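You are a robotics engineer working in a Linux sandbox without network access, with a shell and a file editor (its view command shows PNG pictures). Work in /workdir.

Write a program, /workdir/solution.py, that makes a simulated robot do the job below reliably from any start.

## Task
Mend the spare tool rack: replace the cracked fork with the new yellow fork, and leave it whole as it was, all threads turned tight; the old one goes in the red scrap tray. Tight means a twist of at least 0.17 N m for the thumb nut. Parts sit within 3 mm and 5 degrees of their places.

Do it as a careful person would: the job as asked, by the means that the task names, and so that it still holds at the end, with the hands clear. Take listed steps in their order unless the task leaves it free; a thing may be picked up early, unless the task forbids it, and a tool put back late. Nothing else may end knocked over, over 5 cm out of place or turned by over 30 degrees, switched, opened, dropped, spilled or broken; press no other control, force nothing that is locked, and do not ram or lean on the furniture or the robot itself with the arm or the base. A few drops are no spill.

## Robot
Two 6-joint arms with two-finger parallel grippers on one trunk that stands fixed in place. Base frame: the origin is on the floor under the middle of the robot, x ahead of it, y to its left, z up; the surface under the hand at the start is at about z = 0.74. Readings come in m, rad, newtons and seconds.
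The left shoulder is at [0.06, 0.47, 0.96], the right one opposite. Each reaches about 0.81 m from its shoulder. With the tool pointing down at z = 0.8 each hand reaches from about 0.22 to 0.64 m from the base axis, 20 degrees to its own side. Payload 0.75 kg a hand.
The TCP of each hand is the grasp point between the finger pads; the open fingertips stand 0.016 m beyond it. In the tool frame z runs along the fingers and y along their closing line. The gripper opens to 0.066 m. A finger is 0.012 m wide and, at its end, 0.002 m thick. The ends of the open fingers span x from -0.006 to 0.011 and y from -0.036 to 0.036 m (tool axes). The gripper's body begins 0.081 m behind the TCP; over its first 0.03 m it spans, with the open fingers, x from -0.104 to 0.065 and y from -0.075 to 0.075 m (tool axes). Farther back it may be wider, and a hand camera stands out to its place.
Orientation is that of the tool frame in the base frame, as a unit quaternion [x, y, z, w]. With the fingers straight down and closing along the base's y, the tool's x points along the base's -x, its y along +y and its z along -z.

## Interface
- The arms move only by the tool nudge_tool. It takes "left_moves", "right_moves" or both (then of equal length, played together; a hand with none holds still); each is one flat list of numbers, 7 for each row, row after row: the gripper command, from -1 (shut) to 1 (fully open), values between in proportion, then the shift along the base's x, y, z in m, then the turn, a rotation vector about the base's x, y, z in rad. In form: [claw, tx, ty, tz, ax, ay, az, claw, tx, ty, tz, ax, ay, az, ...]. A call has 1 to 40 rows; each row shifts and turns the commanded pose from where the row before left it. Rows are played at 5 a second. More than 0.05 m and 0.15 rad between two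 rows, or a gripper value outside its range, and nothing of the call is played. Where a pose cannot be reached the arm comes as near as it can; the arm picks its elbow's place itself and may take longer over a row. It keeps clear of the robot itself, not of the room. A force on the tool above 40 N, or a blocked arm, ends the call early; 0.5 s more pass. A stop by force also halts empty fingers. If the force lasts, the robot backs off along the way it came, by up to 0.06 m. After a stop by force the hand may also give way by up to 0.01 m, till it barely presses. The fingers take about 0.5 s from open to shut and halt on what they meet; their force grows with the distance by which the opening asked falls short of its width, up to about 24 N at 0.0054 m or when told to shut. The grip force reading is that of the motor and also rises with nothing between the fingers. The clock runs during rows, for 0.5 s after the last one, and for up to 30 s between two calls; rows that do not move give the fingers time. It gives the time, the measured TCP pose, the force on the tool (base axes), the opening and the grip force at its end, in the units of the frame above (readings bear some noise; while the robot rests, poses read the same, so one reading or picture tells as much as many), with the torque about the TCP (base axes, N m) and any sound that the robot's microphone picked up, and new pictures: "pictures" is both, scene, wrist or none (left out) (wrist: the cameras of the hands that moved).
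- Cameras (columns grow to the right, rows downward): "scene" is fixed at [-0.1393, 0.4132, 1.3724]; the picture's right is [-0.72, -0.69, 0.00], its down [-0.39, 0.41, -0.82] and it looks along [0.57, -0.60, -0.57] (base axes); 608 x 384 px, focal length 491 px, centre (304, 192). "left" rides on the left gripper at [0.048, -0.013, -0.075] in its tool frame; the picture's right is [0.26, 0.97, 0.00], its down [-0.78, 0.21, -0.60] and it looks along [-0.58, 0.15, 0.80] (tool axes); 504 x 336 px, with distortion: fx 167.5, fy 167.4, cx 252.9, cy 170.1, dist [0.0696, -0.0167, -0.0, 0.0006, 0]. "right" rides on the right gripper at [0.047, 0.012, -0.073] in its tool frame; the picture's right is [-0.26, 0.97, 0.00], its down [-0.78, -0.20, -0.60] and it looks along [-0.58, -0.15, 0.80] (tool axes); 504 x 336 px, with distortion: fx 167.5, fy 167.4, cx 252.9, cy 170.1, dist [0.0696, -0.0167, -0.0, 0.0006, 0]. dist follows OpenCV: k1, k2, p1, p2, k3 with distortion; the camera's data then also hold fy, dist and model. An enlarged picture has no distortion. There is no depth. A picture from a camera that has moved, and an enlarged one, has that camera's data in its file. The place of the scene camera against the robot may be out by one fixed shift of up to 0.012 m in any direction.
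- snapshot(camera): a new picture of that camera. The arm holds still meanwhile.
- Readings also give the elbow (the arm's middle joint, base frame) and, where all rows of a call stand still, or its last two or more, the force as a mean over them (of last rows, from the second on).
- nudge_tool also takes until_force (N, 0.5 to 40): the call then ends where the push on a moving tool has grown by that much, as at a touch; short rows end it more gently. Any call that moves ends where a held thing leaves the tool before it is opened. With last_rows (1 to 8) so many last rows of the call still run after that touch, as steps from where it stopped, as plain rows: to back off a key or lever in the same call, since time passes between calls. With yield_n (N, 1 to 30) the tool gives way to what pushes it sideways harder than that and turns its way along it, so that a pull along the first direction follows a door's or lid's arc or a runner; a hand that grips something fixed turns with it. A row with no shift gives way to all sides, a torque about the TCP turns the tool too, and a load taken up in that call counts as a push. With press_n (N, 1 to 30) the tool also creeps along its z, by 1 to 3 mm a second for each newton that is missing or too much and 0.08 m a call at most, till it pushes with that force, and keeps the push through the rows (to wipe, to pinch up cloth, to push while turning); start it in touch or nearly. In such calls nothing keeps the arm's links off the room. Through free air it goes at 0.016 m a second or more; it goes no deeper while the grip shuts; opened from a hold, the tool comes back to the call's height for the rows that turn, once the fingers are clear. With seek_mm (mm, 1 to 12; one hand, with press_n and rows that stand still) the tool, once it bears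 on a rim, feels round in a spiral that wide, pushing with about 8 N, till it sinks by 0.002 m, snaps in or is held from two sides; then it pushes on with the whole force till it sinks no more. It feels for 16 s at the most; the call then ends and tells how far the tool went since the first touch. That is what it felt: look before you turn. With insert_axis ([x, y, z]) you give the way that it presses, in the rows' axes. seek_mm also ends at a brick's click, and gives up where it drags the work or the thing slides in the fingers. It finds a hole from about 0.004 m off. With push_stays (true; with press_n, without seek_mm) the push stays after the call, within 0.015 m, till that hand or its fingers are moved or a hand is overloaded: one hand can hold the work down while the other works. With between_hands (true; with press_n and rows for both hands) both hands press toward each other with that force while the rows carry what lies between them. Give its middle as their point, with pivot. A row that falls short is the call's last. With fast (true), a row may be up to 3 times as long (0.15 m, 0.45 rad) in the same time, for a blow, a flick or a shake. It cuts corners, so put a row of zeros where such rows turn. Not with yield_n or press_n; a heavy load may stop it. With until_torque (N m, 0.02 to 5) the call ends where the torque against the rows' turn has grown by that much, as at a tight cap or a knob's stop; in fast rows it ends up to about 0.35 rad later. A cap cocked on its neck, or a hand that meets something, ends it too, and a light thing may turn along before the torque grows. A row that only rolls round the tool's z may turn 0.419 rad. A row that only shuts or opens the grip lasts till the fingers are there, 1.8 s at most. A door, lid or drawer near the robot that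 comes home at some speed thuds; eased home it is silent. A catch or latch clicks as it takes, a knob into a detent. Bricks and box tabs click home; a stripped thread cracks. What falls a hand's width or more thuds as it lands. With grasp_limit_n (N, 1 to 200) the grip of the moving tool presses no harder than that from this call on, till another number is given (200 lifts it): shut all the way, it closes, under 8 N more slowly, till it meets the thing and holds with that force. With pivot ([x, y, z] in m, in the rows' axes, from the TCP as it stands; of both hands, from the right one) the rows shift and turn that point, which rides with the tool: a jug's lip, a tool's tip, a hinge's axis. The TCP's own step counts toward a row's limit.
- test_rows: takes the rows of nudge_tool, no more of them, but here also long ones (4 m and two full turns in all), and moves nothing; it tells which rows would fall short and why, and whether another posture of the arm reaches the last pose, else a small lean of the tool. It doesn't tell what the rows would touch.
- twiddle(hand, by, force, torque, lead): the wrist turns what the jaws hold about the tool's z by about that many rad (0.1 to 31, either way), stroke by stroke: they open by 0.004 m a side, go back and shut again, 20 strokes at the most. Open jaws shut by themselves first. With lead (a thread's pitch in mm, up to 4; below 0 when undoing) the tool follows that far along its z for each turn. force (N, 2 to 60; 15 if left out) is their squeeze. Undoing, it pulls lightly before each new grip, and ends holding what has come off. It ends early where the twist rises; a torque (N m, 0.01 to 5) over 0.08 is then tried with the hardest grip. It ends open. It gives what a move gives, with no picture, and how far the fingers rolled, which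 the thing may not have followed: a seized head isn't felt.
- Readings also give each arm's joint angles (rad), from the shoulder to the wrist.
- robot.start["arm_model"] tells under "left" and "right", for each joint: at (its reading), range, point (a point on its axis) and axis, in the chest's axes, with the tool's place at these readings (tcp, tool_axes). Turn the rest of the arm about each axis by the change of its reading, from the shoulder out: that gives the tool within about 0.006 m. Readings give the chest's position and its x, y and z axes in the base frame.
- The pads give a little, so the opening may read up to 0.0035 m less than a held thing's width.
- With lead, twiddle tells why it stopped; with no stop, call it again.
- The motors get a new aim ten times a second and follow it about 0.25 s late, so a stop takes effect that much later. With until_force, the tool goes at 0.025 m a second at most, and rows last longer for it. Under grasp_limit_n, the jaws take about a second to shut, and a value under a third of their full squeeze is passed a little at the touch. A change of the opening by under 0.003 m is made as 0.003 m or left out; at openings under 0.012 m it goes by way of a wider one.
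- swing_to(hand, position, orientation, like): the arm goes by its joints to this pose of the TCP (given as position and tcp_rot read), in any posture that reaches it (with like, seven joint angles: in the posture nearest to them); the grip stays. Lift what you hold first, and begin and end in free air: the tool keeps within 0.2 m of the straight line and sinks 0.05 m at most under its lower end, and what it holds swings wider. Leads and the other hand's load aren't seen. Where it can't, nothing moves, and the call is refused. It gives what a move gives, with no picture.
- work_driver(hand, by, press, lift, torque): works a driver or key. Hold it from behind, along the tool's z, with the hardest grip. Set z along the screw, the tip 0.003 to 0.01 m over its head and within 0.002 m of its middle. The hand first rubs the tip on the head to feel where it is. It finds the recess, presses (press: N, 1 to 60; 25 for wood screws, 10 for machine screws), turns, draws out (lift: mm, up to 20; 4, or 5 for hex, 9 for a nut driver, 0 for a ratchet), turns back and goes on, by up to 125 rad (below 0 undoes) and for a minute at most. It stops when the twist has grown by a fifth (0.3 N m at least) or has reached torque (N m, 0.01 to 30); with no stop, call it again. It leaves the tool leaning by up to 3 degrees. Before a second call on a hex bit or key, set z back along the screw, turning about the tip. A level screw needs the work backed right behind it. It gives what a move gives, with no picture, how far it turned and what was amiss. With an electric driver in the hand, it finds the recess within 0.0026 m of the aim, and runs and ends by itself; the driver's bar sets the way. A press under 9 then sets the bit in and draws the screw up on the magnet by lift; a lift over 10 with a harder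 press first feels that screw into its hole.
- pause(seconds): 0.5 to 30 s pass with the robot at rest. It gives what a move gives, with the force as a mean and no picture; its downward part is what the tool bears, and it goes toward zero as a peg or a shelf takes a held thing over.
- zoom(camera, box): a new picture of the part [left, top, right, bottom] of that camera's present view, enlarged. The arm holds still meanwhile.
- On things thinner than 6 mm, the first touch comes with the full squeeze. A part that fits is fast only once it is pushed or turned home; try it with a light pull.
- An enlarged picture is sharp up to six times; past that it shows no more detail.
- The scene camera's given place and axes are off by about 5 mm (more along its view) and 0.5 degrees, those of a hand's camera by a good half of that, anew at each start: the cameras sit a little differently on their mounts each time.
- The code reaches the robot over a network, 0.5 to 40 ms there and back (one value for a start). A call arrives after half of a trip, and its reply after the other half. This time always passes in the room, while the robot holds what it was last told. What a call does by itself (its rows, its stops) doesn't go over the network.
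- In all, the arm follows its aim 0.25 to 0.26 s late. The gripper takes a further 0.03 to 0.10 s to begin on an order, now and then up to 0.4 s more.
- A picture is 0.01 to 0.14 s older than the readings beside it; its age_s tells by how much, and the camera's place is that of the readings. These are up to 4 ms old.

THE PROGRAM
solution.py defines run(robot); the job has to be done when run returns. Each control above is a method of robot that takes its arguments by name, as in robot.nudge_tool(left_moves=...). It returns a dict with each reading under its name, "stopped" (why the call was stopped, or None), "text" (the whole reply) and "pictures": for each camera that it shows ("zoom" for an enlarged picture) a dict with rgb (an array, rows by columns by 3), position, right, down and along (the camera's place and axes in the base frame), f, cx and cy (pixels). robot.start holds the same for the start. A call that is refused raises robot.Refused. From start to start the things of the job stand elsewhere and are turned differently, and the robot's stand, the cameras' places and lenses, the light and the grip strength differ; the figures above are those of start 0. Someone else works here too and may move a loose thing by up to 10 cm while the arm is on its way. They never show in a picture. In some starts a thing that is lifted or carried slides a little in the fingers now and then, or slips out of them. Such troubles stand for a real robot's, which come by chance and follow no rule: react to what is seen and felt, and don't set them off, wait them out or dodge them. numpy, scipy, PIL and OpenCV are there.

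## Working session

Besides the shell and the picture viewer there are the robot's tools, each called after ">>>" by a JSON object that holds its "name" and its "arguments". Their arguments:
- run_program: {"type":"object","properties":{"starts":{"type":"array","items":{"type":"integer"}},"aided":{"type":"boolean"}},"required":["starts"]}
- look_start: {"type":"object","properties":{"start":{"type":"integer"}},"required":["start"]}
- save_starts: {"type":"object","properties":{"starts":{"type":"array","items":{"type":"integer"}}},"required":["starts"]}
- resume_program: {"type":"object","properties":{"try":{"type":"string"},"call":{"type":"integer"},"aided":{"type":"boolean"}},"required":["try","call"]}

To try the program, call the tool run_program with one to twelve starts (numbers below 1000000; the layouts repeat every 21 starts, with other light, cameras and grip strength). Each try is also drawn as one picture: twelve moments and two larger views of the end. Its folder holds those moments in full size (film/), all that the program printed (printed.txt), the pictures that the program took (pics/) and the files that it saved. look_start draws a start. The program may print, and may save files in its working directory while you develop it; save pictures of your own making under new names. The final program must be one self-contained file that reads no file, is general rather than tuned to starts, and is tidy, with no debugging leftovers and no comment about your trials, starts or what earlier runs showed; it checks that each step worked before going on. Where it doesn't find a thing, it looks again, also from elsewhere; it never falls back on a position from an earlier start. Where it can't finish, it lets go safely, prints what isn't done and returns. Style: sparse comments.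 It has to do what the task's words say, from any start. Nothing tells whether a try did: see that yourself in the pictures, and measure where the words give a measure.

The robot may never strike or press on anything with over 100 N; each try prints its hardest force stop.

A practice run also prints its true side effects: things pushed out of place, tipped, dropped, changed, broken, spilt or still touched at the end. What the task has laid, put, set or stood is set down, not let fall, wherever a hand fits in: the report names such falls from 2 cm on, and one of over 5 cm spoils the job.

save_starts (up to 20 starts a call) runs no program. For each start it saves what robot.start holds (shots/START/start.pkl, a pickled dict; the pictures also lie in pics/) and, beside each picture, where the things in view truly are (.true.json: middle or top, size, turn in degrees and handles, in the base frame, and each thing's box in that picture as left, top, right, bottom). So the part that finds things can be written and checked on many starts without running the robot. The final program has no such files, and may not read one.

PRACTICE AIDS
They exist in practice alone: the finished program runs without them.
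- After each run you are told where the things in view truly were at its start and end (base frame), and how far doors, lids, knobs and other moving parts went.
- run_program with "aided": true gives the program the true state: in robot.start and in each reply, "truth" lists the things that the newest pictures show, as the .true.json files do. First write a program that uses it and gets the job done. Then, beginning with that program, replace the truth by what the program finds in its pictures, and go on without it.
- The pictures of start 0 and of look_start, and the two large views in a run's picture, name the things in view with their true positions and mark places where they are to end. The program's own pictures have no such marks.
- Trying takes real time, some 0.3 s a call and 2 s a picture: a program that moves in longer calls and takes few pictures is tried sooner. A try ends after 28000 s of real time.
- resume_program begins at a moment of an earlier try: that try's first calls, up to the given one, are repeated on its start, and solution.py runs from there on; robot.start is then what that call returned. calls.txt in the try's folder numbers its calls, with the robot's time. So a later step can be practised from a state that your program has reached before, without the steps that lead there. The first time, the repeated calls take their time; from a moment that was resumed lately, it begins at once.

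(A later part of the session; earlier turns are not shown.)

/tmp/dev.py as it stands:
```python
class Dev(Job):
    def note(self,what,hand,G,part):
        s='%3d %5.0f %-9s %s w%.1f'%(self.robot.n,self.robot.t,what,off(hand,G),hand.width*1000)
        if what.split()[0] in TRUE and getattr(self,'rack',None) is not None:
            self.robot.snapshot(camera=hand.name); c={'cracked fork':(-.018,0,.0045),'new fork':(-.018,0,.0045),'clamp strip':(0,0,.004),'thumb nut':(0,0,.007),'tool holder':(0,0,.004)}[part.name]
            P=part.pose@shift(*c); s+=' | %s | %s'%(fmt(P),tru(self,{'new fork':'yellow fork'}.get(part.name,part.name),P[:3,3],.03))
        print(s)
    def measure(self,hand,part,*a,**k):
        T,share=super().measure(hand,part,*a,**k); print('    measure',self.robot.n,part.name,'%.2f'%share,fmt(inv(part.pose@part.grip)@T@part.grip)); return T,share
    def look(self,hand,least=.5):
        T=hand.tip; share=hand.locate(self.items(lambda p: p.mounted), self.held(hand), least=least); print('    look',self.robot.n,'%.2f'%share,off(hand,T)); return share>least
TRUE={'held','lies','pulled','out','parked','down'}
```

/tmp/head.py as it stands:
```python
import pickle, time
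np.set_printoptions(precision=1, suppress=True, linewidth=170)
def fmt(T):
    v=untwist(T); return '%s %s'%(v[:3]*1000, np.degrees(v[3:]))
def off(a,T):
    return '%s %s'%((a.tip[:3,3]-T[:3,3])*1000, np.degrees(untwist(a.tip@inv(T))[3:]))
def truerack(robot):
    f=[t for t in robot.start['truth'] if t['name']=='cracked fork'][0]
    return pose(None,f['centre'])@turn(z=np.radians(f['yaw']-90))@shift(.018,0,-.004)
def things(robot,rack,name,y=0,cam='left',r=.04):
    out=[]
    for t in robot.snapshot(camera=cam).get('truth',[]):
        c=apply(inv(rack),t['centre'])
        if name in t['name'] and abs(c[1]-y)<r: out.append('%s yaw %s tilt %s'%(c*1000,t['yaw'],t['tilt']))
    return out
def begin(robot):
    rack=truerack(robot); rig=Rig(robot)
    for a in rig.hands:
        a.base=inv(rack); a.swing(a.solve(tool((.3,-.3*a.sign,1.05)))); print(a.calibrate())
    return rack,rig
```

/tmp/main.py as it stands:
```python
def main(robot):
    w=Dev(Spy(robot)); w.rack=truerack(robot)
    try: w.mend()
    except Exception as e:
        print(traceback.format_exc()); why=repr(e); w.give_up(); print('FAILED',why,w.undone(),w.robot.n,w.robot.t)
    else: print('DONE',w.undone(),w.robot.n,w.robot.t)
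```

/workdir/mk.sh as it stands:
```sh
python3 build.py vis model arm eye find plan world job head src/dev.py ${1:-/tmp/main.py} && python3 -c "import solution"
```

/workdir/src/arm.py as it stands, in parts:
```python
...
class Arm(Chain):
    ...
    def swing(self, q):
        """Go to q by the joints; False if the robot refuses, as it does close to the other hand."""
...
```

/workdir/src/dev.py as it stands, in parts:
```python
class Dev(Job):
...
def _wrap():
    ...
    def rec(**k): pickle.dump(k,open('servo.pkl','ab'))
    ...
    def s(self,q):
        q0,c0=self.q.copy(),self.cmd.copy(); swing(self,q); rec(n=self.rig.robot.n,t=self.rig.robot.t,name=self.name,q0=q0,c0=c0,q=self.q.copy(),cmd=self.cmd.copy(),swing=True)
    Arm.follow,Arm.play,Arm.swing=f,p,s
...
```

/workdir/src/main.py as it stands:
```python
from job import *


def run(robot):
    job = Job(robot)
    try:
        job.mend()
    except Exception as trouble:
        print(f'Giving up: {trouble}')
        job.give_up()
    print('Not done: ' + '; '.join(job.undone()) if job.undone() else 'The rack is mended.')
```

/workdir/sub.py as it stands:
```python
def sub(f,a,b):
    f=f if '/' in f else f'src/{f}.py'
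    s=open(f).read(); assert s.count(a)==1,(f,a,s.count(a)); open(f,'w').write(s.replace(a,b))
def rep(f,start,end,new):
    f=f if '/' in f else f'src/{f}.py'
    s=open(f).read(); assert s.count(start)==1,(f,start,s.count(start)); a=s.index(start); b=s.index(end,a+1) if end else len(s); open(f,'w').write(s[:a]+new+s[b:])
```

>>> {"name": "run_program", "arguments": {"starts": [116,117,118,119,120,121,122,123,124,125,126,127], "aided": true}}

```text
start 116: the program ran to its end; ended at 36 s after 26 calls; force stops 0; side effects: none; picture: runs/044_start116/film.png
truly, at the start (base frame, m): yellow fork middle [0.447, 0.111, 0.849], turned 90.0 degrees; clamp strip middle [0.465, 0.111, 0.858], turned -90.0 degrees; spare tool holder middle [0.408, 0.111, 0.849], turned -90.0 degrees; yellow fork middle [0.351, 0.247, 0.744], turned 155.0 degrees; clamp strip middle [0.465, 0.003, 0.858], turned -90.0 degrees; spare tool holder middle [0.408, 0.003, 0.849], turned -90.0 degrees; yellow fork middle [0.447, -0.106, 0.849], turned 90.0 degrees; clamp strip middle [0.465, -0.106, 0.858], turned -90.0 degrees; spare tool holder middle [0.408, -0.106, 0.849], turned -90.0 degrees; thumb nut middle [0.465, 0.134, 0.869], turned -90.0 degrees; thumb nut middle [0.465, 0.09, 0.869], turned -90.0 degrees; thumb nut middle [0.465, 0.025, 0.869], turned -90.0 degrees; thumb nut middle [0.465, -0.019, 0.869], turned -90.0 degrees; thumb nut middle [0.465, -0.083, 0.869], turned -90.0 degrees; thumb nut middle [0.465, -0.127, 0.869], turned -90.0 degrees; cracked fork middle [0.447, 0.003, 0.849], turned 90.0 degrees
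truly, at the end (base frame, m): yellow fork middle [0.447, 0.111, 0.849], turned 90.0 degrees; clamp strip middle [0.465, 0.111, 0.858], turned -90.0 degrees; spare tool holder middle [0.408, 0.111, 0.849], turned -90.0 degrees; yellow fork middle [0.351, 0.247, 0.744], turned 155.0 degrees; clamp strip middle [0.465, 0.003, 0.858], turned -90.0 degrees; spare tool holder middle [0.408, 0.003, 0.849], turned -90.0 degrees; yellow fork middle [0.447, -0.106, 0.849], turned 90.0 degrees; clamp strip middle [0.465, -0.106, 0.858], turned -90.0 degrees; spare tool holder middle [0.408, -0.106, 0.849], turned -90.0 degrees; thumb nut middle [0.465, 0.134, 0.869], turned -90.0 degrees; thumb nut middle [0.465, 0.09, 0.869], turned -90.0 degrees; thumb nut middle [0.465, 0.025, 0.869], turned -90.0 degrees; thumb nut middle [0.465, -0.019, 0.869], turned -90.0 degrees; thumb nut middle [0.465, -0.083, 0.869], turned -90.0 degrees; thumb nut middle [0.465, -0.127, 0.869], turned -90.0 degrees; cracked fork middle [0.447, 0.003, 0.849], turned 90.0 degrees
FAILED Trouble('the hand cameras do not find the rack with its cracked fork') ['the cracked fork is not in the scrap tray', 'the new fork is not on the rack'] 26 36.4 | cpu 0

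start 117: the program ran to its end; ended at 36 s after 26 calls; force stops 0; side effects: none; picture: runs/044_start117/film.png
truly, at the start (base frame, m): yellow fork middle [0.447, 0.111, 0.849], turned 90.0 degrees; clamp strip middle [0.465, 0.111, 0.858], turned -90.0 degrees; spare tool holder middle [0.408, 0.111, 0.849], turned -90.0 degrees; yellow fork middle [0.398, 0.273, 0.744], turned 126.0 degrees; clamp strip middle [0.465, 0.003, 0.858], turned -90.0 degrees; spare tool holder middle [0.408, 0.003, 0.849], turned -90.0 degrees; yellow fork middle [0.447, -0.106, 0.849], turned 90.0 degrees; clamp strip middle [0.465, -0.106, 0.858], turned -90.0 degrees; spare tool holder middle [0.408, -0.106, 0.849], turned -90.0 degrees; thumb nut middle [0.465, 0.134, 0.869], turned -90.0 degrees; thumb nut middle [0.465, 0.09, 0.869], turned -90.0 degrees; thumb nut middle [0.465, 0.025, 0.869], turned -90.0 degrees; thumb nut middle [0.465, -0.019, 0.869], turned -90.0 degrees; thumb nut middle [0.465, -0.083, 0.869], turned -90.0 degrees; thumb nut middle [0.465, -0.127, 0.869], turned -90.0 degrees; cracked fork middle [0.447, 0.003, 0.849], turned 90.0 degrees
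truly, at the end (base frame, m): yellow fork middle [0.447, 0.111, 0.849], turned 90.0 degrees; clamp strip middle [0.465, 0.111, 0.858], turned -90.0 degrees; spare tool holder middle [0.408, 0.111, 0.849], turned -90.0 degrees; yellow fork middle [0.398, 0.273, 0.744], turned 126.0 degrees; clamp strip middle [0.465, 0.003, 0.858], turned -90.0 degrees; spare tool holder middle [0.408, 0.003, 0.849], turned -90.0 degrees; yellow fork middle [0.447, -0.106, 0.849], turned 90.0 degrees; clamp strip middle [0.465, -0.106, 0.858], turned -90.0 degrees; spare tool holder middle [0.408, -0.106, 0.849], turned -90.0 degrees; thumb nut middle [0.465, 0.134, 0.869], turned -90.0 degrees; thumb nut middle [0.465, 0.09, 0.869], turned -90.0 degrees; thumb nut middle [0.465, 0.025, 0.869], turned -90.0 degrees; thumb nut middle [0.465, -0.019, 0.869], turned -90.0 degrees; thumb nut middle [0.465, -0.083, 0.869], turned -90.0 degrees; thumb nut middle [0.465, -0.127, 0.869], turned -90.0 degrees; cracked fork middle [0.447, 0.003, 0.849], turned 90.0 degrees
FAILED Trouble('the hand cameras do not find the rack with its cracked fork') ['the cracked fork is not in the scrap tray', 'the new fork is not on the rack'] 26 36.4 | cpu 0

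start 118: the program ran to its end; ended at 36 s after 26 calls; force stops 0; side effects: none; picture: runs/044_start118/film.png
truly, at the start (base frame, m): yellow fork middle [0.497, 0.112, 0.849], turned 90.0 degrees; clamp strip middle [0.515, 0.112, 0.858], turned -90.0 degrees; spare tool holder middle [0.458, 0.112, 0.849], turned -90.0 degrees; yellow fork middle [0.504, 0.28, 0.744], turned 132.0 degrees; clamp strip middle [0.515, 0.003, 0.858], turned -90.0 degrees; spare tool holder middle [0.458, 0.003, 0.849], turned -90.0 degrees; yellow fork middle [0.497, -0.105, 0.849], turned 90.0 degrees; clamp strip middle [0.515, -0.105, 0.858], turned -90.0 degrees; spare tool holder middle [0.458, -0.105, 0.849], turned -90.0 degrees; thumb nut middle [0.515, 0.134, 0.869], turned -90.0 degrees; thumb nut middle [0.515, 0.09, 0.869], turned -90.0 degrees; thumb nut middle [0.515, 0.025, 0.869], turned -90.0 degrees; thumb nut middle [0.515, -0.019, 0.869], turned -90.0 degrees; thumb nut middle [0.515, -0.083, 0.869], turned -90.0 degrees; thumb nut middle [0.515, -0.127, 0.869], turned -90.0 degrees; cracked fork middle [0.497, 0.003, 0.849], turned 90.0 degrees
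truly, at the end (base frame, m): yellow fork middle [0.497, 0.112, 0.849], turned 90.0 degrees; clamp strip middle [0.515, 0.112, 0.858], turned -90.0 degrees; spare tool holder middle [0.458, 0.112, 0.849], turned -90.0 degrees; yellow fork middle [0.504, 0.28, 0.744], turned 132.0 degrees; clamp strip middle [0.515, 0.003, 0.858], turned -90.0 degrees; spare tool holder middle [0.458, 0.003, 0.849], turned -90.0 degrees; yellow fork middle [0.497, -0.105, 0.849], turned 90.0 degrees; clamp strip middle [0.515, -0.105, 0.858], turned -90.0 degrees; spare tool holder middle [0.458, -0.105, 0.849], turned -90.0 degrees; thumb nut middle [0.515, 0.134, 0.869], turned -90.0 degrees; thumb nut middle [0.515, 0.09, 0.869], turned -90.0 degrees; thumb nut middle [0.515, 0.025, 0.869], turned -90.0 degrees; thumb nut middle [0.515, -0.019, 0.869], turned -90.0 degrees; thumb nut middle [0.515, -0.083, 0.869], turned -90.0 degrees; thumb nut middle [0.515, -0.127, 0.869], turned -90.0 degrees; cracked fork middle [0.497, 0.003, 0.849], turned 90.0 degrees
FAILED Trouble('the hand cameras do not find the rack with its cracked fork') ['the cracked fork is not in the scrap tray', 'the new fork is not on the rack'] 26 35.9 | cpu 0

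start 119: the program ran to its end; ended at 37 s after 26 calls; force stops 0; side effects: none; picture: runs/044_start119/film.png
truly, at the start (base frame, m): yellow fork middle [0.447, 0.212, 0.849], turned 90.0 degrees; clamp strip middle [0.465, 0.212, 0.858], turned -90.0 degrees; spare tool holder middle [0.408, 0.212, 0.849], turned -90.0 degrees; yellow fork middle [0.341, 0.275, 0.744], turned -116.0 degrees; clamp strip middle [0.465, 0.103, 0.858], turned -90.0 degrees; spare tool holder middle [0.408, 0.103, 0.849], turned -90.0 degrees; yellow fork middle [0.447, -0.005, 0.849], turned 90.0 degrees; clamp strip middle [0.465, -0.005, 0.858], turned -90.0 degrees; spare tool holder middle [0.408, -0.005, 0.849], turned -90.0 degrees; thumb nut middle [0.465, 0.234, 0.869], turned -90.0 degrees; thumb nut middle [0.465, 0.19, 0.869], turned -90.0 degrees; thumb nut middle [0.465, 0.125, 0.869], turned -90.0 degrees; thumb nut middle [0.465, 0.081, 0.869], turned -90.0 degrees; thumb nut middle [0.465, 0.017, 0.869], turned -90.0 degrees; thumb nut middle [0.465, -0.027, 0.869], turned -90.0 degrees; cracked fork middle [0.447, 0.103, 0.849], turned 90.0 degrees
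truly, at the end (base frame, m): yellow fork middle [0.447, 0.212, 0.849], turned 90.0 degrees; clamp strip middle [0.465, 0.212, 0.858], turned -90.0 degrees; spare tool holder middle [0.408, 0.212, 0.849], turned -90.0 degrees; yellow fork middle [0.341, 0.275, 0.744], turned -116.0 degrees; clamp strip middle [0.465, 0.103, 0.858], turned -90.0 degrees; spare tool holder middle [0.408, 0.103, 0.849], turned -90.0 degrees; yellow fork middle [0.447, -0.005, 0.849], turned 90.0 degrees; clamp strip middle [0.465, -0.005, 0.858], turned -90.0 degrees; spare tool holder middle [0.408, -0.005, 0.849], turned -90.0 degrees; thumb nut middle [0.465, 0.234, 0.869], turned -90.0 degrees; thumb nut middle [0.465, 0.19, 0.869], turned -90.0 degrees; thumb nut middle [0.465, 0.125, 0.869], turned -90.0 degrees; thumb nut middle [0.465, 0.081, 0.869], turned -90.0 degrees; thumb nut middle [0.465, 0.017, 0.869], turned -90.0 degrees; thumb nut middle [0.465, -0.027, 0.869], turned -90.0 degrees; cracked fork middle [0.447, 0.103, 0.849], turned 90.0 degrees
FAILED Trouble('the hand cameras do not find the rack with its cracked fork') ['the cracked fork is not in the scrap tray', 'the new fork is not on the rack'] 26 36.5 | cpu 0

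start 120: the program ran to its end; ended at 36 s after 26 calls; force stops 0; side effects: none; picture: runs/044_start120/film.png
truly, at the start (base frame, m): yellow fork middle [0.447, 0.162, 0.849], turned 90.0 degrees; clamp strip middle [0.465, 0.162, 0.858], turned -90.0 degrees; spare tool holder middle [0.408, 0.162, 0.849], turned -90.0 degrees; yellow fork middle [0.344, 0.079, 0.744], turned -76.0 degrees; clamp strip middle [0.465, 0.053, 0.858], turned -90.0 degrees; spare tool holder middle [0.408, 0.053, 0.849], turned -90.0 degrees; yellow fork middle [0.447, -0.055, 0.849], turned 90.0 degrees; clamp strip middle [0.465, -0.055, 0.858], turned -90.0 degrees; spare tool holder middle [0.408, -0.055, 0.849], turned -90.0 degrees; thumb nut middle [0.465, 0.184, 0.869], turned -90.0 degrees; thumb nut middle [0.465, 0.14, 0.869], turned -90.0 degrees; thumb nut middle [0.465, 0.075, 0.869], turned -90.0 degrees; thumb nut middle [0.465, 0.031, 0.869], turned -90.0 degrees; thumb nut middle [0.465, -0.033, 0.869], turned -90.0 degrees; thumb nut middle [0.465, -0.077, 0.869], turned -90.0 degrees; cracked fork middle [0.447, 0.053, 0.849], turned 90.0 degrees
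truly, at the end (base frame, m): yellow fork middle [0.447, 0.162, 0.849], turned 90.0 degrees; clamp strip middle [0.465, 0.162, 0.858], turned -90.0 degrees; spare tool holder middle [0.408, 0.162, 0.849], turned -90.0 degrees; yellow fork middle [0.344, 0.079, 0.744], turned -76.0 degrees; clamp strip middle [0.465, 0.053, 0.858], turned -90.0 degrees; spare tool holder middle [0.408, 0.053, 0.849], turned -90.0 degrees; yellow fork middle [0.447, -0.055, 0.849], turned 90.0 degrees; clamp strip middle [0.465, -0.055, 0.858], turned -90.0 degrees; spare tool holder middle [0.408, -0.055, 0.849], turned -90.0 degrees; thumb nut middle [0.465, 0.184, 0.869], turned -90.0 degrees; thumb nut middle [0.465, 0.14, 0.869], turned -90.0 degrees; thumb nut middle [0.465, 0.075, 0.869], turned -90.0 degrees; thumb nut middle [0.465, 0.031, 0.869], turned -90.0 degrees; thumb nut middle [0.465, -0.077, 0.869], turned -90.0 degrees; cracked fork middle [0.447, 0.053, 0.849], turned 90.0 degrees; red scrap tray top [0.368, -0.227, 0.744], turned -90.0 degrees
FAILED Trouble('the hand cameras do not find the rack with its cracked fork') ['the cracked fork is not in the scrap tray', 'the new fork is not on the rack'] 26 35.8 | cpu 0

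start 121: the program ran to its end; ended at 36 s after 26 calls; force stops 0; side effects: none; picture: runs/044_start121/film.png
truly, at the start (base frame, m): yellow fork middle [0.273, 0.36, 0.849], turned 135.0 degrees; clamp strip middle [0.285, 0.372, 0.858], turned -45.0 degrees; spare tool holder middle [0.245, 0.332, 0.849], turned -45.0 degrees; yellow fork middle [0.288, 0.145, 0.744], turned 35.0 degrees; clamp strip middle [0.362, 0.296, 0.858], turned -45.0 degrees; spare tool holder middle [0.322, 0.255, 0.849], turned -45.0 degrees; yellow fork middle [0.426, 0.206, 0.849], turned 135.0 degrees; clamp strip middle [0.439, 0.219, 0.858], turned -45.0 degrees; spare tool holder middle [0.398, 0.179, 0.849], turned -45.0 degrees; thumb nut middle [0.27, 0.388, 0.869], turned -45.0 degrees; thumb nut middle [0.301, 0.357, 0.869], turned -45.0 degrees; thumb nut middle [0.346, 0.311, 0.869], turned -45.0 degrees; thumb nut middle [0.378, 0.28, 0.869], turned -45.0 degrees; thumb nut middle [0.423, 0.234, 0.869], turned -45.0 degrees; thumb nut middle [0.454, 0.203, 0.869], turned -45.0 degrees; cracked fork middle [0.349, 0.283, 0.849], turned 135.0 degrees
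truly, at the end (base frame, m): yellow fork middle [0.273, 0.36, 0.849], turned 135.0 degrees; clamp strip middle [0.285, 0.372, 0.858], turned -45.0 degrees; spare tool holder middle [0.245, 0.332, 0.849], turned -45.0 degrees; yellow fork middle [0.288, 0.145, 0.744], turned 35.0 degrees; clamp strip middle [0.362, 0.296, 0.858], turned -45.0 degrees; spare tool holder middle [0.322, 0.255, 0.849], turned -45.0 degrees; yellow fork middle [0.426, 0.206, 0.849], turned 135.0 degrees; clamp strip middle [0.439, 0.219, 0.858], turned -45.0 degrees; spare tool holder middle [0.398, 0.179, 0.849], turned -45.0 degrees; thumb nut middle [0.27, 0.388, 0.869], turned -45.0 degrees; thumb nut middle [0.301, 0.357, 0.869], turned -45.0 degrees; thumb nut middle [0.346, 0.311, 0.869], turned -45.0 degrees; thumb nut middle [0.378, 0.28, 0.869], turned -45.0 degrees; thumb nut middle [0.423, 0.234, 0.869], turned -45.0 degrees; thumb nut middle [0.454, 0.203, 0.869], turned -45.0 degrees; cracked fork middle [0.349, 0.283, 0.849], turned 135.0 degrees
FAILED Trouble('the hand cameras do not find the rack with its cracked fork') ['the cracked fork is not in the scrap tray', 'the new fork is not on the rack'] 26 35.7 | cpu 0

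start 122: the program ran to its end; ended at 36 s after 26 calls; force stops 0; side effects: none; picture: runs/044_start122/film.png
truly, at the start (base frame, m): yellow fork middle [0.447, 0.061, 0.849], turned 90.0 degrees; clamp strip middle [0.465, 0.061, 0.858], turned -90.0 degrees; spare tool holder middle [0.408, 0.061, 0.849], turned -90.0 degrees; yellow fork middle [0.31, 0.134, 0.744], turned 48.0 degrees; clamp strip middle [0.465, -0.047, 0.858], turned -90.0 degrees; spare tool holder middle [0.408, -0.047, 0.849], turned -90.0 degrees; yellow fork middle [0.447, -0.156, 0.849], turned 90.0 degrees; clamp strip middle [0.465, -0.156, 0.858], turned -90.0 degrees; spare tool holder middle [0.408, -0.156, 0.849], turned -90.0 degrees; thumb nut middle [0.465, 0.084, 0.869], turned -90.0 degrees; thumb nut middle [0.465, 0.04, 0.869], turned -90.0 degrees; thumb nut middle [0.465, -0.025, 0.869], turned -90.0 degrees; thumb nut middle [0.465, -0.069, 0.869], turned -90.0 degrees; thumb nut middle [0.465, -0.133, 0.869], turned -90.0 degrees; thumb nut middle [0.465, -0.177, 0.869], turned -90.0 degrees; cracked fork middle [0.447, -0.047, 0.849], turned 90.0 degrees
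truly, at the end (base frame, m): yellow fork middle [0.447, 0.061, 0.849], turned 90.0 degrees; clamp strip middle [0.465, 0.061, 0.858], turned -90.0 degrees; spare tool holder middle [0.408, 0.061, 0.849], turned -90.0 degrees; yellow fork middle [0.31, 0.134, 0.744], turned 48.0 degrees; clamp strip middle [0.465, -0.047, 0.858], turned -90.0 degrees; spare tool holder middle [0.408, -0.047, 0.849], turned -90.0 degrees; yellow fork middle [0.447, -0.156, 0.849], turned 90.0 degrees; clamp strip middle [0.465, -0.156, 0.858], turned -90.0 degrees; spare tool holder middle [0.408, -0.156, 0.849], turned -90.0 degrees; thumb nut middle [0.465, 0.084, 0.869], turned -90.0 degrees; thumb nut middle [0.465, 0.04, 0.869], turned -90.0 degrees; thumb nut middle [0.465, -0.025, 0.869], turned -90.0 degrees; thumb nut middle [0.465, -0.069, 0.869], turned -90.0 degrees; thumb nut middle [0.465, -0.133, 0.869], turned -90.0 degrees; thumb nut middle [0.465, -0.177, 0.869], turned -90.0 degrees; cracked fork middle [0.447, -0.047, 0.849], turned 90.0 degrees
FAILED Trouble('the hand cameras do not find the rack with its cracked fork') ['the cracked fork is not in the scrap tray', 'the new fork is not on the rack'] 26 36.0 | cpu 0

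start 123: the program ran to its end; ended at 36 s after 26 calls; force stops 0; side effects: none; picture: runs/044_start123/film.png
truly, at the start (base frame, m): yellow fork middle [0.497, 0.111, 0.849], turned 90.0 degrees; clamp strip middle [0.515, 0.111, 0.858], turned -90.0 degrees; spare tool holder middle [0.458, 0.111, 0.849], turned -90.0 degrees; yellow fork middle [0.393, 0.063, 0.744], turned -41.0 degrees; clamp strip middle [0.515, 0.003, 0.858], turned -90.0 degrees; spare tool holder middle [0.458, 0.003, 0.849], turned -90.0 degrees; yellow fork middle [0.497, -0.106, 0.849], turned 90.0 degrees; clamp strip middle [0.515, -0.106, 0.858], turned -90.0 degrees; spare tool holder middle [0.458, -0.106, 0.849], turned -90.0 degrees; thumb nut middle [0.515, 0.134, 0.869], turned -90.0 degrees; thumb nut middle [0.515, 0.09, 0.869], turned -90.0 degrees; thumb nut middle [0.515, 0.025, 0.869], turned -90.0 degrees; thumb nut middle [0.515, -0.019, 0.869], turned -90.0 degrees; thumb nut middle [0.515, -0.083, 0.869], turned -90.0 degrees; thumb nut middle [0.515, -0.127, 0.869], turned -90.0 degrees; cracked fork middle [0.497, 0.003, 0.849], turned 90.0 degrees
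truly, at the end (base frame, m): yellow fork middle [0.497, 0.111, 0.849], turned 90.0 degrees; clamp strip middle [0.515, 0.111, 0.858], turned -90.0 degrees; spare tool holder middle [0.458, 0.111, 0.849], turned -90.0 degrees; yellow fork middle [0.393, 0.063, 0.744], turned -41.0 degrees; clamp strip middle [0.515, 0.003, 0.858], turned -90.0 degrees; spare tool holder middle [0.458, 0.003, 0.849], turned -90.0 degrees; yellow fork middle [0.497, -0.106, 0.849], turned 90.0 degrees; clamp strip middle [0.515, -0.106, 0.858], turned -90.0 degrees; spare tool holder middle [0.458, -0.106, 0.849], turned -90.0 degrees; thumb nut middle [0.515, 0.134, 0.869], turned -90.0 degrees; thumb nut middle [0.515, 0.09, 0.869], turned -90.0 degrees; thumb nut middle [0.515, 0.025, 0.869], turned -90.0 degrees; thumb nut middle [0.515, -0.019, 0.869], turned -90.0 degrees; thumb nut middle [0.515, -0.083, 0.869], turned -90.0 degrees; thumb nut middle [0.515, -0.127, 0.869], turned -90.0 degrees; cracked fork middle [0.497, 0.003, 0.849], turned 90.0 degrees
FAILED Trouble('the hand cameras do not find the rack with its cracked fork') ['the cracked fork is not in the scrap tray', 'the new fork is not on the rack'] 26 36.0 | cpu 0

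start 124: the program ran to its end; ended at 36 s after 26 calls; force stops 0; side effects: none; picture: runs/044_start124/film.png
truly, at the start (base frame, m): yellow fork middle [0.447, 0.162, 0.849], turned 90.0 degrees; clamp strip middle [0.465, 0.162, 0.858], turned -90.0 degrees; spare tool holder middle [0.408, 0.162, 0.849], turned -90.0 degrees; yellow fork middle [0.473, 0.316, 0.744], turned -90.0 degrees; clamp strip middle [0.465, 0.053, 0.858], turned -90.0 degrees; spare tool holder middle [0.408, 0.053, 0.849], turned -90.0 degrees; yellow fork middle [0.447, -0.055, 0.849], turned 90.0 degrees; clamp strip middle [0.465, -0.055, 0.858], turned -90.0 degrees; spare tool holder middle [0.408, -0.055, 0.849], turned -90.0 degrees; thumb nut middle [0.465, 0.184, 0.869], turned -90.0 degrees; thumb nut middle [0.465, 0.14, 0.869], turned -90.0 degrees; thumb nut middle [0.465, 0.075, 0.869], turned -90.0 degrees; thumb nut middle [0.465, 0.031, 0.869], turned -90.0 degrees; thumb nut middle [0.465, -0.033, 0.869], turned -90.0 degrees; thumb nut middle [0.465, -0.077, 0.869], turned -90.0 degrees; cracked fork middle [0.447, 0.053, 0.849], turned 90.0 degrees
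truly, at the end (base frame, m): yellow fork middle [0.447, 0.162, 0.849], turned 90.0 degrees; clamp strip middle [0.465, 0.162, 0.858], turned -90.0 degrees; spare tool holder middle [0.408, 0.162, 0.849], turned -90.0 degrees; yellow fork middle [0.473, 0.316, 0.744], turned -90.0 degrees; clamp strip middle [0.465, 0.053, 0.858], turned -90.0 degrees; spare tool holder middle [0.408, 0.053, 0.849], turned -90.0 degrees; yellow fork middle [0.447, -0.055, 0.849], turned 90.0 degrees; clamp strip middle [0.465, -0.055, 0.858], turned -90.0 degrees; spare tool holder middle [0.408, -0.055, 0.849], turned -90.0 degrees; thumb nut middle [0.465, 0.184, 0.869], turned -90.0 degrees; thumb nut middle [0.465, 0.14, 0.869], turned -90.0 degrees; thumb nut middle [0.465, 0.075, 0.869], turned -90.0 degrees; thumb nut middle [0.465, 0.031, 0.869], turned -90.0 degrees; thumb nut middle [0.465, -0.033, 0.869], turned -90.0 degrees; thumb nut middle [0.465, -0.077, 0.869], turned -90.0 degrees; cracked fork middle [0.447, 0.053, 0.849], turned 90.0 degrees
FAILED Trouble('the hand cameras do not find the rack with its cracked fork') ['the cracked fork is not in the scrap tray', 'the new fork is not on the rack'] 26 36.3 | cpu 0

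start 125: the program ran to its end; ended at 36 s after 26 calls; force stops 0; side effects: none; picture: runs/044_start125/film.png
truly, at the start (base frame, m): yellow fork middle [0.447, 0.161, 0.849], turned 90.0 degrees; clamp strip middle [0.465, 0.161, 0.858], turned -90.0 degrees; spare tool holder middle [0.408, 0.161, 0.849], turned -90.0 degrees; yellow fork middle [0.342, 0.194, 0.744], turned 94.0 degrees; clamp strip middle [0.465, 0.053, 0.858], turned -90.0 degrees; spare tool holder middle [0.408, 0.053, 0.849], turned -90.0 degrees; yellow fork middle [0.447, -0.056, 0.849], turned 90.0 degrees; clamp strip middle [0.465, -0.056, 0.858], turned -90.0 degrees; spare tool holder middle [0.408, -0.056, 0.849], turned -90.0 degrees; thumb nut middle [0.465, 0.184, 0.869], turned -90.0 degrees; thumb nut middle [0.465, 0.14, 0.869], turned -90.0 degrees; thumb nut middle [0.465, 0.075, 0.869], turned -90.0 degrees; thumb nut middle [0.465, 0.031, 0.869], turned -90.0 degrees; thumb nut middle [0.465, -0.033, 0.869], turned -90.0 degrees; thumb nut middle [0.465, -0.077, 0.869], turned -90.0 degrees; cracked fork middle [0.447, 0.053, 0.849], turned 90.0 degrees
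truly, at the end (base frame, m): yellow fork middle [0.447, 0.161, 0.849], turned 90.0 degrees; clamp strip middle [0.465, 0.161, 0.858], turned -90.0 degrees; spare tool holder middle [0.408, 0.161, 0.849], turned -90.0 degrees; yellow fork middle [0.342, 0.194, 0.744], turned 94.0 degrees; clamp strip middle [0.465, 0.053, 0.858], turned -90.0 degrees; spare tool holder middle [0.408, 0.053, 0.849], turned -90.0 degrees; yellow fork middle [0.447, -0.056, 0.849], turned 90.0 degrees; clamp strip middle [0.465, -0.056, 0.858], turned -90.0 degrees; spare tool holder middle [0.408, -0.056, 0.849], turned -90.0 degrees; thumb nut middle [0.465, 0.184, 0.869], turned -90.0 degrees; thumb nut middle [0.465, 0.14, 0.869], turned -90.0 degrees; thumb nut middle [0.465, 0.075, 0.869], turned -90.0 degrees; thumb nut middle [0.465, 0.031, 0.869], turned -90.0 degrees; thumb nut middle [0.465, -0.033, 0.869], turned -90.0 degrees; thumb nut middle [0.465, -0.077, 0.869], turned -90.0 degrees; cracked fork middle [0.447, 0.053, 0.849], turned 90.0 degrees
FAILED Trouble('the hand cameras do not find the rack with its cracked fork') ['the cracked fork is not in the scrap tray', 'the new fork is not on the rack'] 26 35.9 | cpu 0

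start 126: the program ran to its end; ended at 36 s after 26 calls; force stops 0; side effects: none; picture: runs/044_start126/film.png
truly, at the start (base frame, m): yellow fork middle [0.447, 0.111, 0.849], turned 90.0 degrees; clamp strip middle [0.465, 0.111, 0.858], turned -90.0 degrees; spare tool holder middle [0.408, 0.111, 0.849], turned -90.0 degrees; yellow fork middle [0.34, 0.101, 0.744], turned 54.0 degrees; clamp strip middle [0.465, 0.003, 0.858], turned -90.0 degrees; spare tool holder middle [0.408, 0.003, 0.849], turned -90.0 degrees; yellow fork middle [0.447, -0.106, 0.849], turned 90.0 degrees; clamp strip middle [0.465, -0.106, 0.858], turned -90.0 degrees; spare tool holder middle [0.408, -0.106, 0.849], turned -90.0 degrees; thumb nut middle [0.465, 0.134, 0.869], turned -90.0 degrees; thumb nut middle [0.465, 0.09, 0.869], turned -90.0 degrees; thumb nut middle [0.465, 0.025, 0.869], turned -90.0 degrees; thumb nut middle [0.465, -0.019, 0.869], turned -90.0 degrees; thumb nut middle [0.465, -0.083, 0.869], turned -90.0 degrees; thumb nut middle [0.465, -0.127, 0.869], turned -90.0 degrees; cracked fork middle [0.447, 0.003, 0.849], turned 90.0 degrees
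truly, at the end (base frame, m): yellow fork middle [0.447, 0.111, 0.849], turned 90.0 degrees; clamp strip middle [0.465, 0.111, 0.858], turned -90.0 degrees; spare tool holder middle [0.408, 0.111, 0.849], turned -90.0 degrees; yellow fork middle [0.34, 0.101, 0.744], turned 54.0 degrees; clamp strip middle [0.465, 0.003, 0.858], turned -90.0 degrees; spare tool holder middle [0.408, 0.003, 0.849], turned -90.0 degrees; yellow fork middle [0.447, -0.106, 0.849], turned 90.0 degrees; clamp strip middle [0.465, -0.106, 0.858], turned -90.0 degrees; spare tool holder middle [0.408, -0.106, 0.849], turned -90.0 degrees; thumb nut middle [0.465, 0.134, 0.869], turned -90.0 degrees; thumb nut middle [0.465, 0.09, 0.869], turned -90.0 degrees; thumb nut middle [0.465, 0.025, 0.869], turned -90.0 degrees; thumb nut middle [0.465, -0.019, 0.869], turned -90.0 degrees; thumb nut middle [0.465, -0.083, 0.869], turned -90.0 degrees; thumb nut middle [0.465, -0.127, 0.869], turned -90.0 degrees; cracked fork middle [0.447, 0.003, 0.849], turned 90.0 degrees
FAILED Trouble('the hand cameras do not find the rack with its cracked fork') ['the cracked fork is not in the scrap tray', 'the new fork is not on the rack'] 26 36.0 | cpu 0

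start 127: the program ran to its end; ended at 36 s after 26 calls; force stops 0; side effects: none; picture: runs/044_start127/film.png
truly, at the start (base frame, m): yellow fork middle [0.447, 0.211, 0.849], turned 90.0 degrees; clamp strip middle [0.465, 0.211, 0.858], turned -90.0 degrees; spare tool holder middle [0.408, 0.211, 0.849], turned -90.0 degrees; yellow fork middle [0.368, 0.323, 0.744], turned -36.0 degrees; clamp strip middle [0.465, 0.103, 0.858], turned -90.0 degrees; spare tool holder middle [0.408, 0.103, 0.849], turned -90.0 degrees; yellow fork middle [0.447, -0.006, 0.849], turned 90.0 degrees; clamp strip middle [0.465, -0.006, 0.858], turned -90.0 degrees; spare tool holder middle [0.408, -0.006, 0.849], turned -90.0 degrees; thumb nut middle [0.465, 0.234, 0.869], turned -90.0 degrees; thumb nut middle [0.465, 0.19, 0.869], turned -90.0 degrees; thumb nut middle [0.465, 0.125, 0.869], turned -90.0 degrees; thumb nut middle [0.465, 0.081, 0.869], turned -90.0 degrees; thumb nut middle [0.465, 0.017, 0.869], turned -90.0 degrees; thumb nut middle [0.465, -0.027, 0.869], turned -90.0 degrees; cracked fork middle [0.447, 0.103, 0.849], turned 90.0 degrees
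truly, at the end (base frame, m): yellow fork middle [0.447, 0.211, 0.849], turned 90.0 degrees; clamp strip middle [0.465, 0.211, 0.858], turned -90.0 degrees; spare tool holder middle [0.408, 0.211, 0.849], turned -90.0 degrees; yellow fork middle [0.368, 0.323, 0.744], turned -36.0 degrees; clamp strip middle [0.465, 0.103, 0.858], turned -90.0 degrees; spare tool holder middle [0.408, 0.103, 0.849], turned -90.0 degrees; yellow fork middle [0.447, -0.006, 0.849], turned 90.0 degrees; clamp strip middle [0.465, -0.006, 0.858], turned -90.0 degrees; spare tool holder middle [0.408, -0.006, 0.849], turned -90.0 degrees; thumb nut middle [0.465, 0.234, 0.869], turned -90.0 degrees; thumb nut middle [0.465, 0.19, 0.869], turned -90.0 degrees; thumb nut middle [0.465, 0.125, 0.869], turned -90.0 degrees; thumb nut middle [0.465, 0.081, 0.869], turned -90.0 degrees; thumb nut middle [0.465, 0.017, 0.869], turned -90.0 degrees; thumb nut middle [0.465, -0.027, 0.869], turned -90.0 degrees; cracked fork middle [0.447, 0.103, 0.849], turned 90.0 degrees
FAILED Trouble('the hand cameras do not find the rack with its cracked fork') ['the cracked fork is not in the scrap tray', 'the new fork is not on the rack'] 26 35.8 | cpu 0
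```

```bash
cd /workdir && awk '{print $4}' runs/044_start116/calls.txt | sort | uniq -c; PYTHONPATH=. python3 - <<'EOF'
from sub import *
sub('head',"self.cmd.copy(); swing(self,q); rec(","self.cmd.copy(); r=swing(self,q); rec(")
sub('head',"cmd=self.cmd.copy(),swing=True)","cmd=self.cmd.copy(),swing=True); return r")
EOF
sh mk.sh; cut -c1-200 /tmp/mcnut.txt | head -30
```

```text
     26 swing_to
Traceback (most recent call last):
  File "<stdin>", line 2, in <module>
  File "/workdir/sub.py", line 3, in sub
    s=open(f).read(); assert s.count(a)==1,(f,a,s.count(a)); open(f,'w').write(s.replace(a,b))
                             ^^^^^^^^^^^^^
AssertionError: ('src/head.py', 'self.cmd.copy(); swing(self,q); rec(', 0)
```

```bash
cd /workdir && PYTHONPATH=. python3 - <<'EOF'
from sub import *
sub('head',"; swing(self,q); rec(","; r=swing(self,q); rec(")
sub('head',"swing=True)","swing=True); return r")
EOF
tail -4 src/head.py | cut -c1-260; sh mk.sh; ps aux | grep mc.py | head -3; cat /tmp/mcnut.txt
```

```text
    for h in w.hands: h.note(fake)
    for n in w.nuts: n.rest(n.lie)
    for h in w.hands: h.swing(h.q-h.lag(h.q,0))
    return w
  File "<stdin>", line 2, in <module>
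  File "/workdir/sub.py", line 3, in sub
    s=open(f).read(); assert s.count(a)==1,(f,a,s.count(a)); open(f,'w').write(s.replace(a,b))
                             ^^^^^^^^^^^^^
AssertionError: ('src/head.py', '; swing(self,q); rec(', 0)
```

```bash
cd /workdir && PYTHONPATH=. python3 - <<'EOF'
from sub import *
sub('dev',"; swing(self,q); rec(","; r=swing(self,q); rec(")
sub('dev',"swing=True)","swing=True); return r")
EOF
tail -4 src/dev.py | cut -c1-260; sh mk.sh && grep -c "r=swing" solution.py
```

```text
    def s(self,q):
        q0,c0=self.q.copy(),self.cmd.copy(); r=swing(self,q); rec(n=self.rig.robot.n,t=self.rig.robot.t,name=self.name,q0=q0,c0=c0,q=self.q.copy(),cmd=self.cmd.copy(),swing=True); return r
    Arm.follow,Arm.play,Arm.swing=f,p,s
_wrap()
1
```

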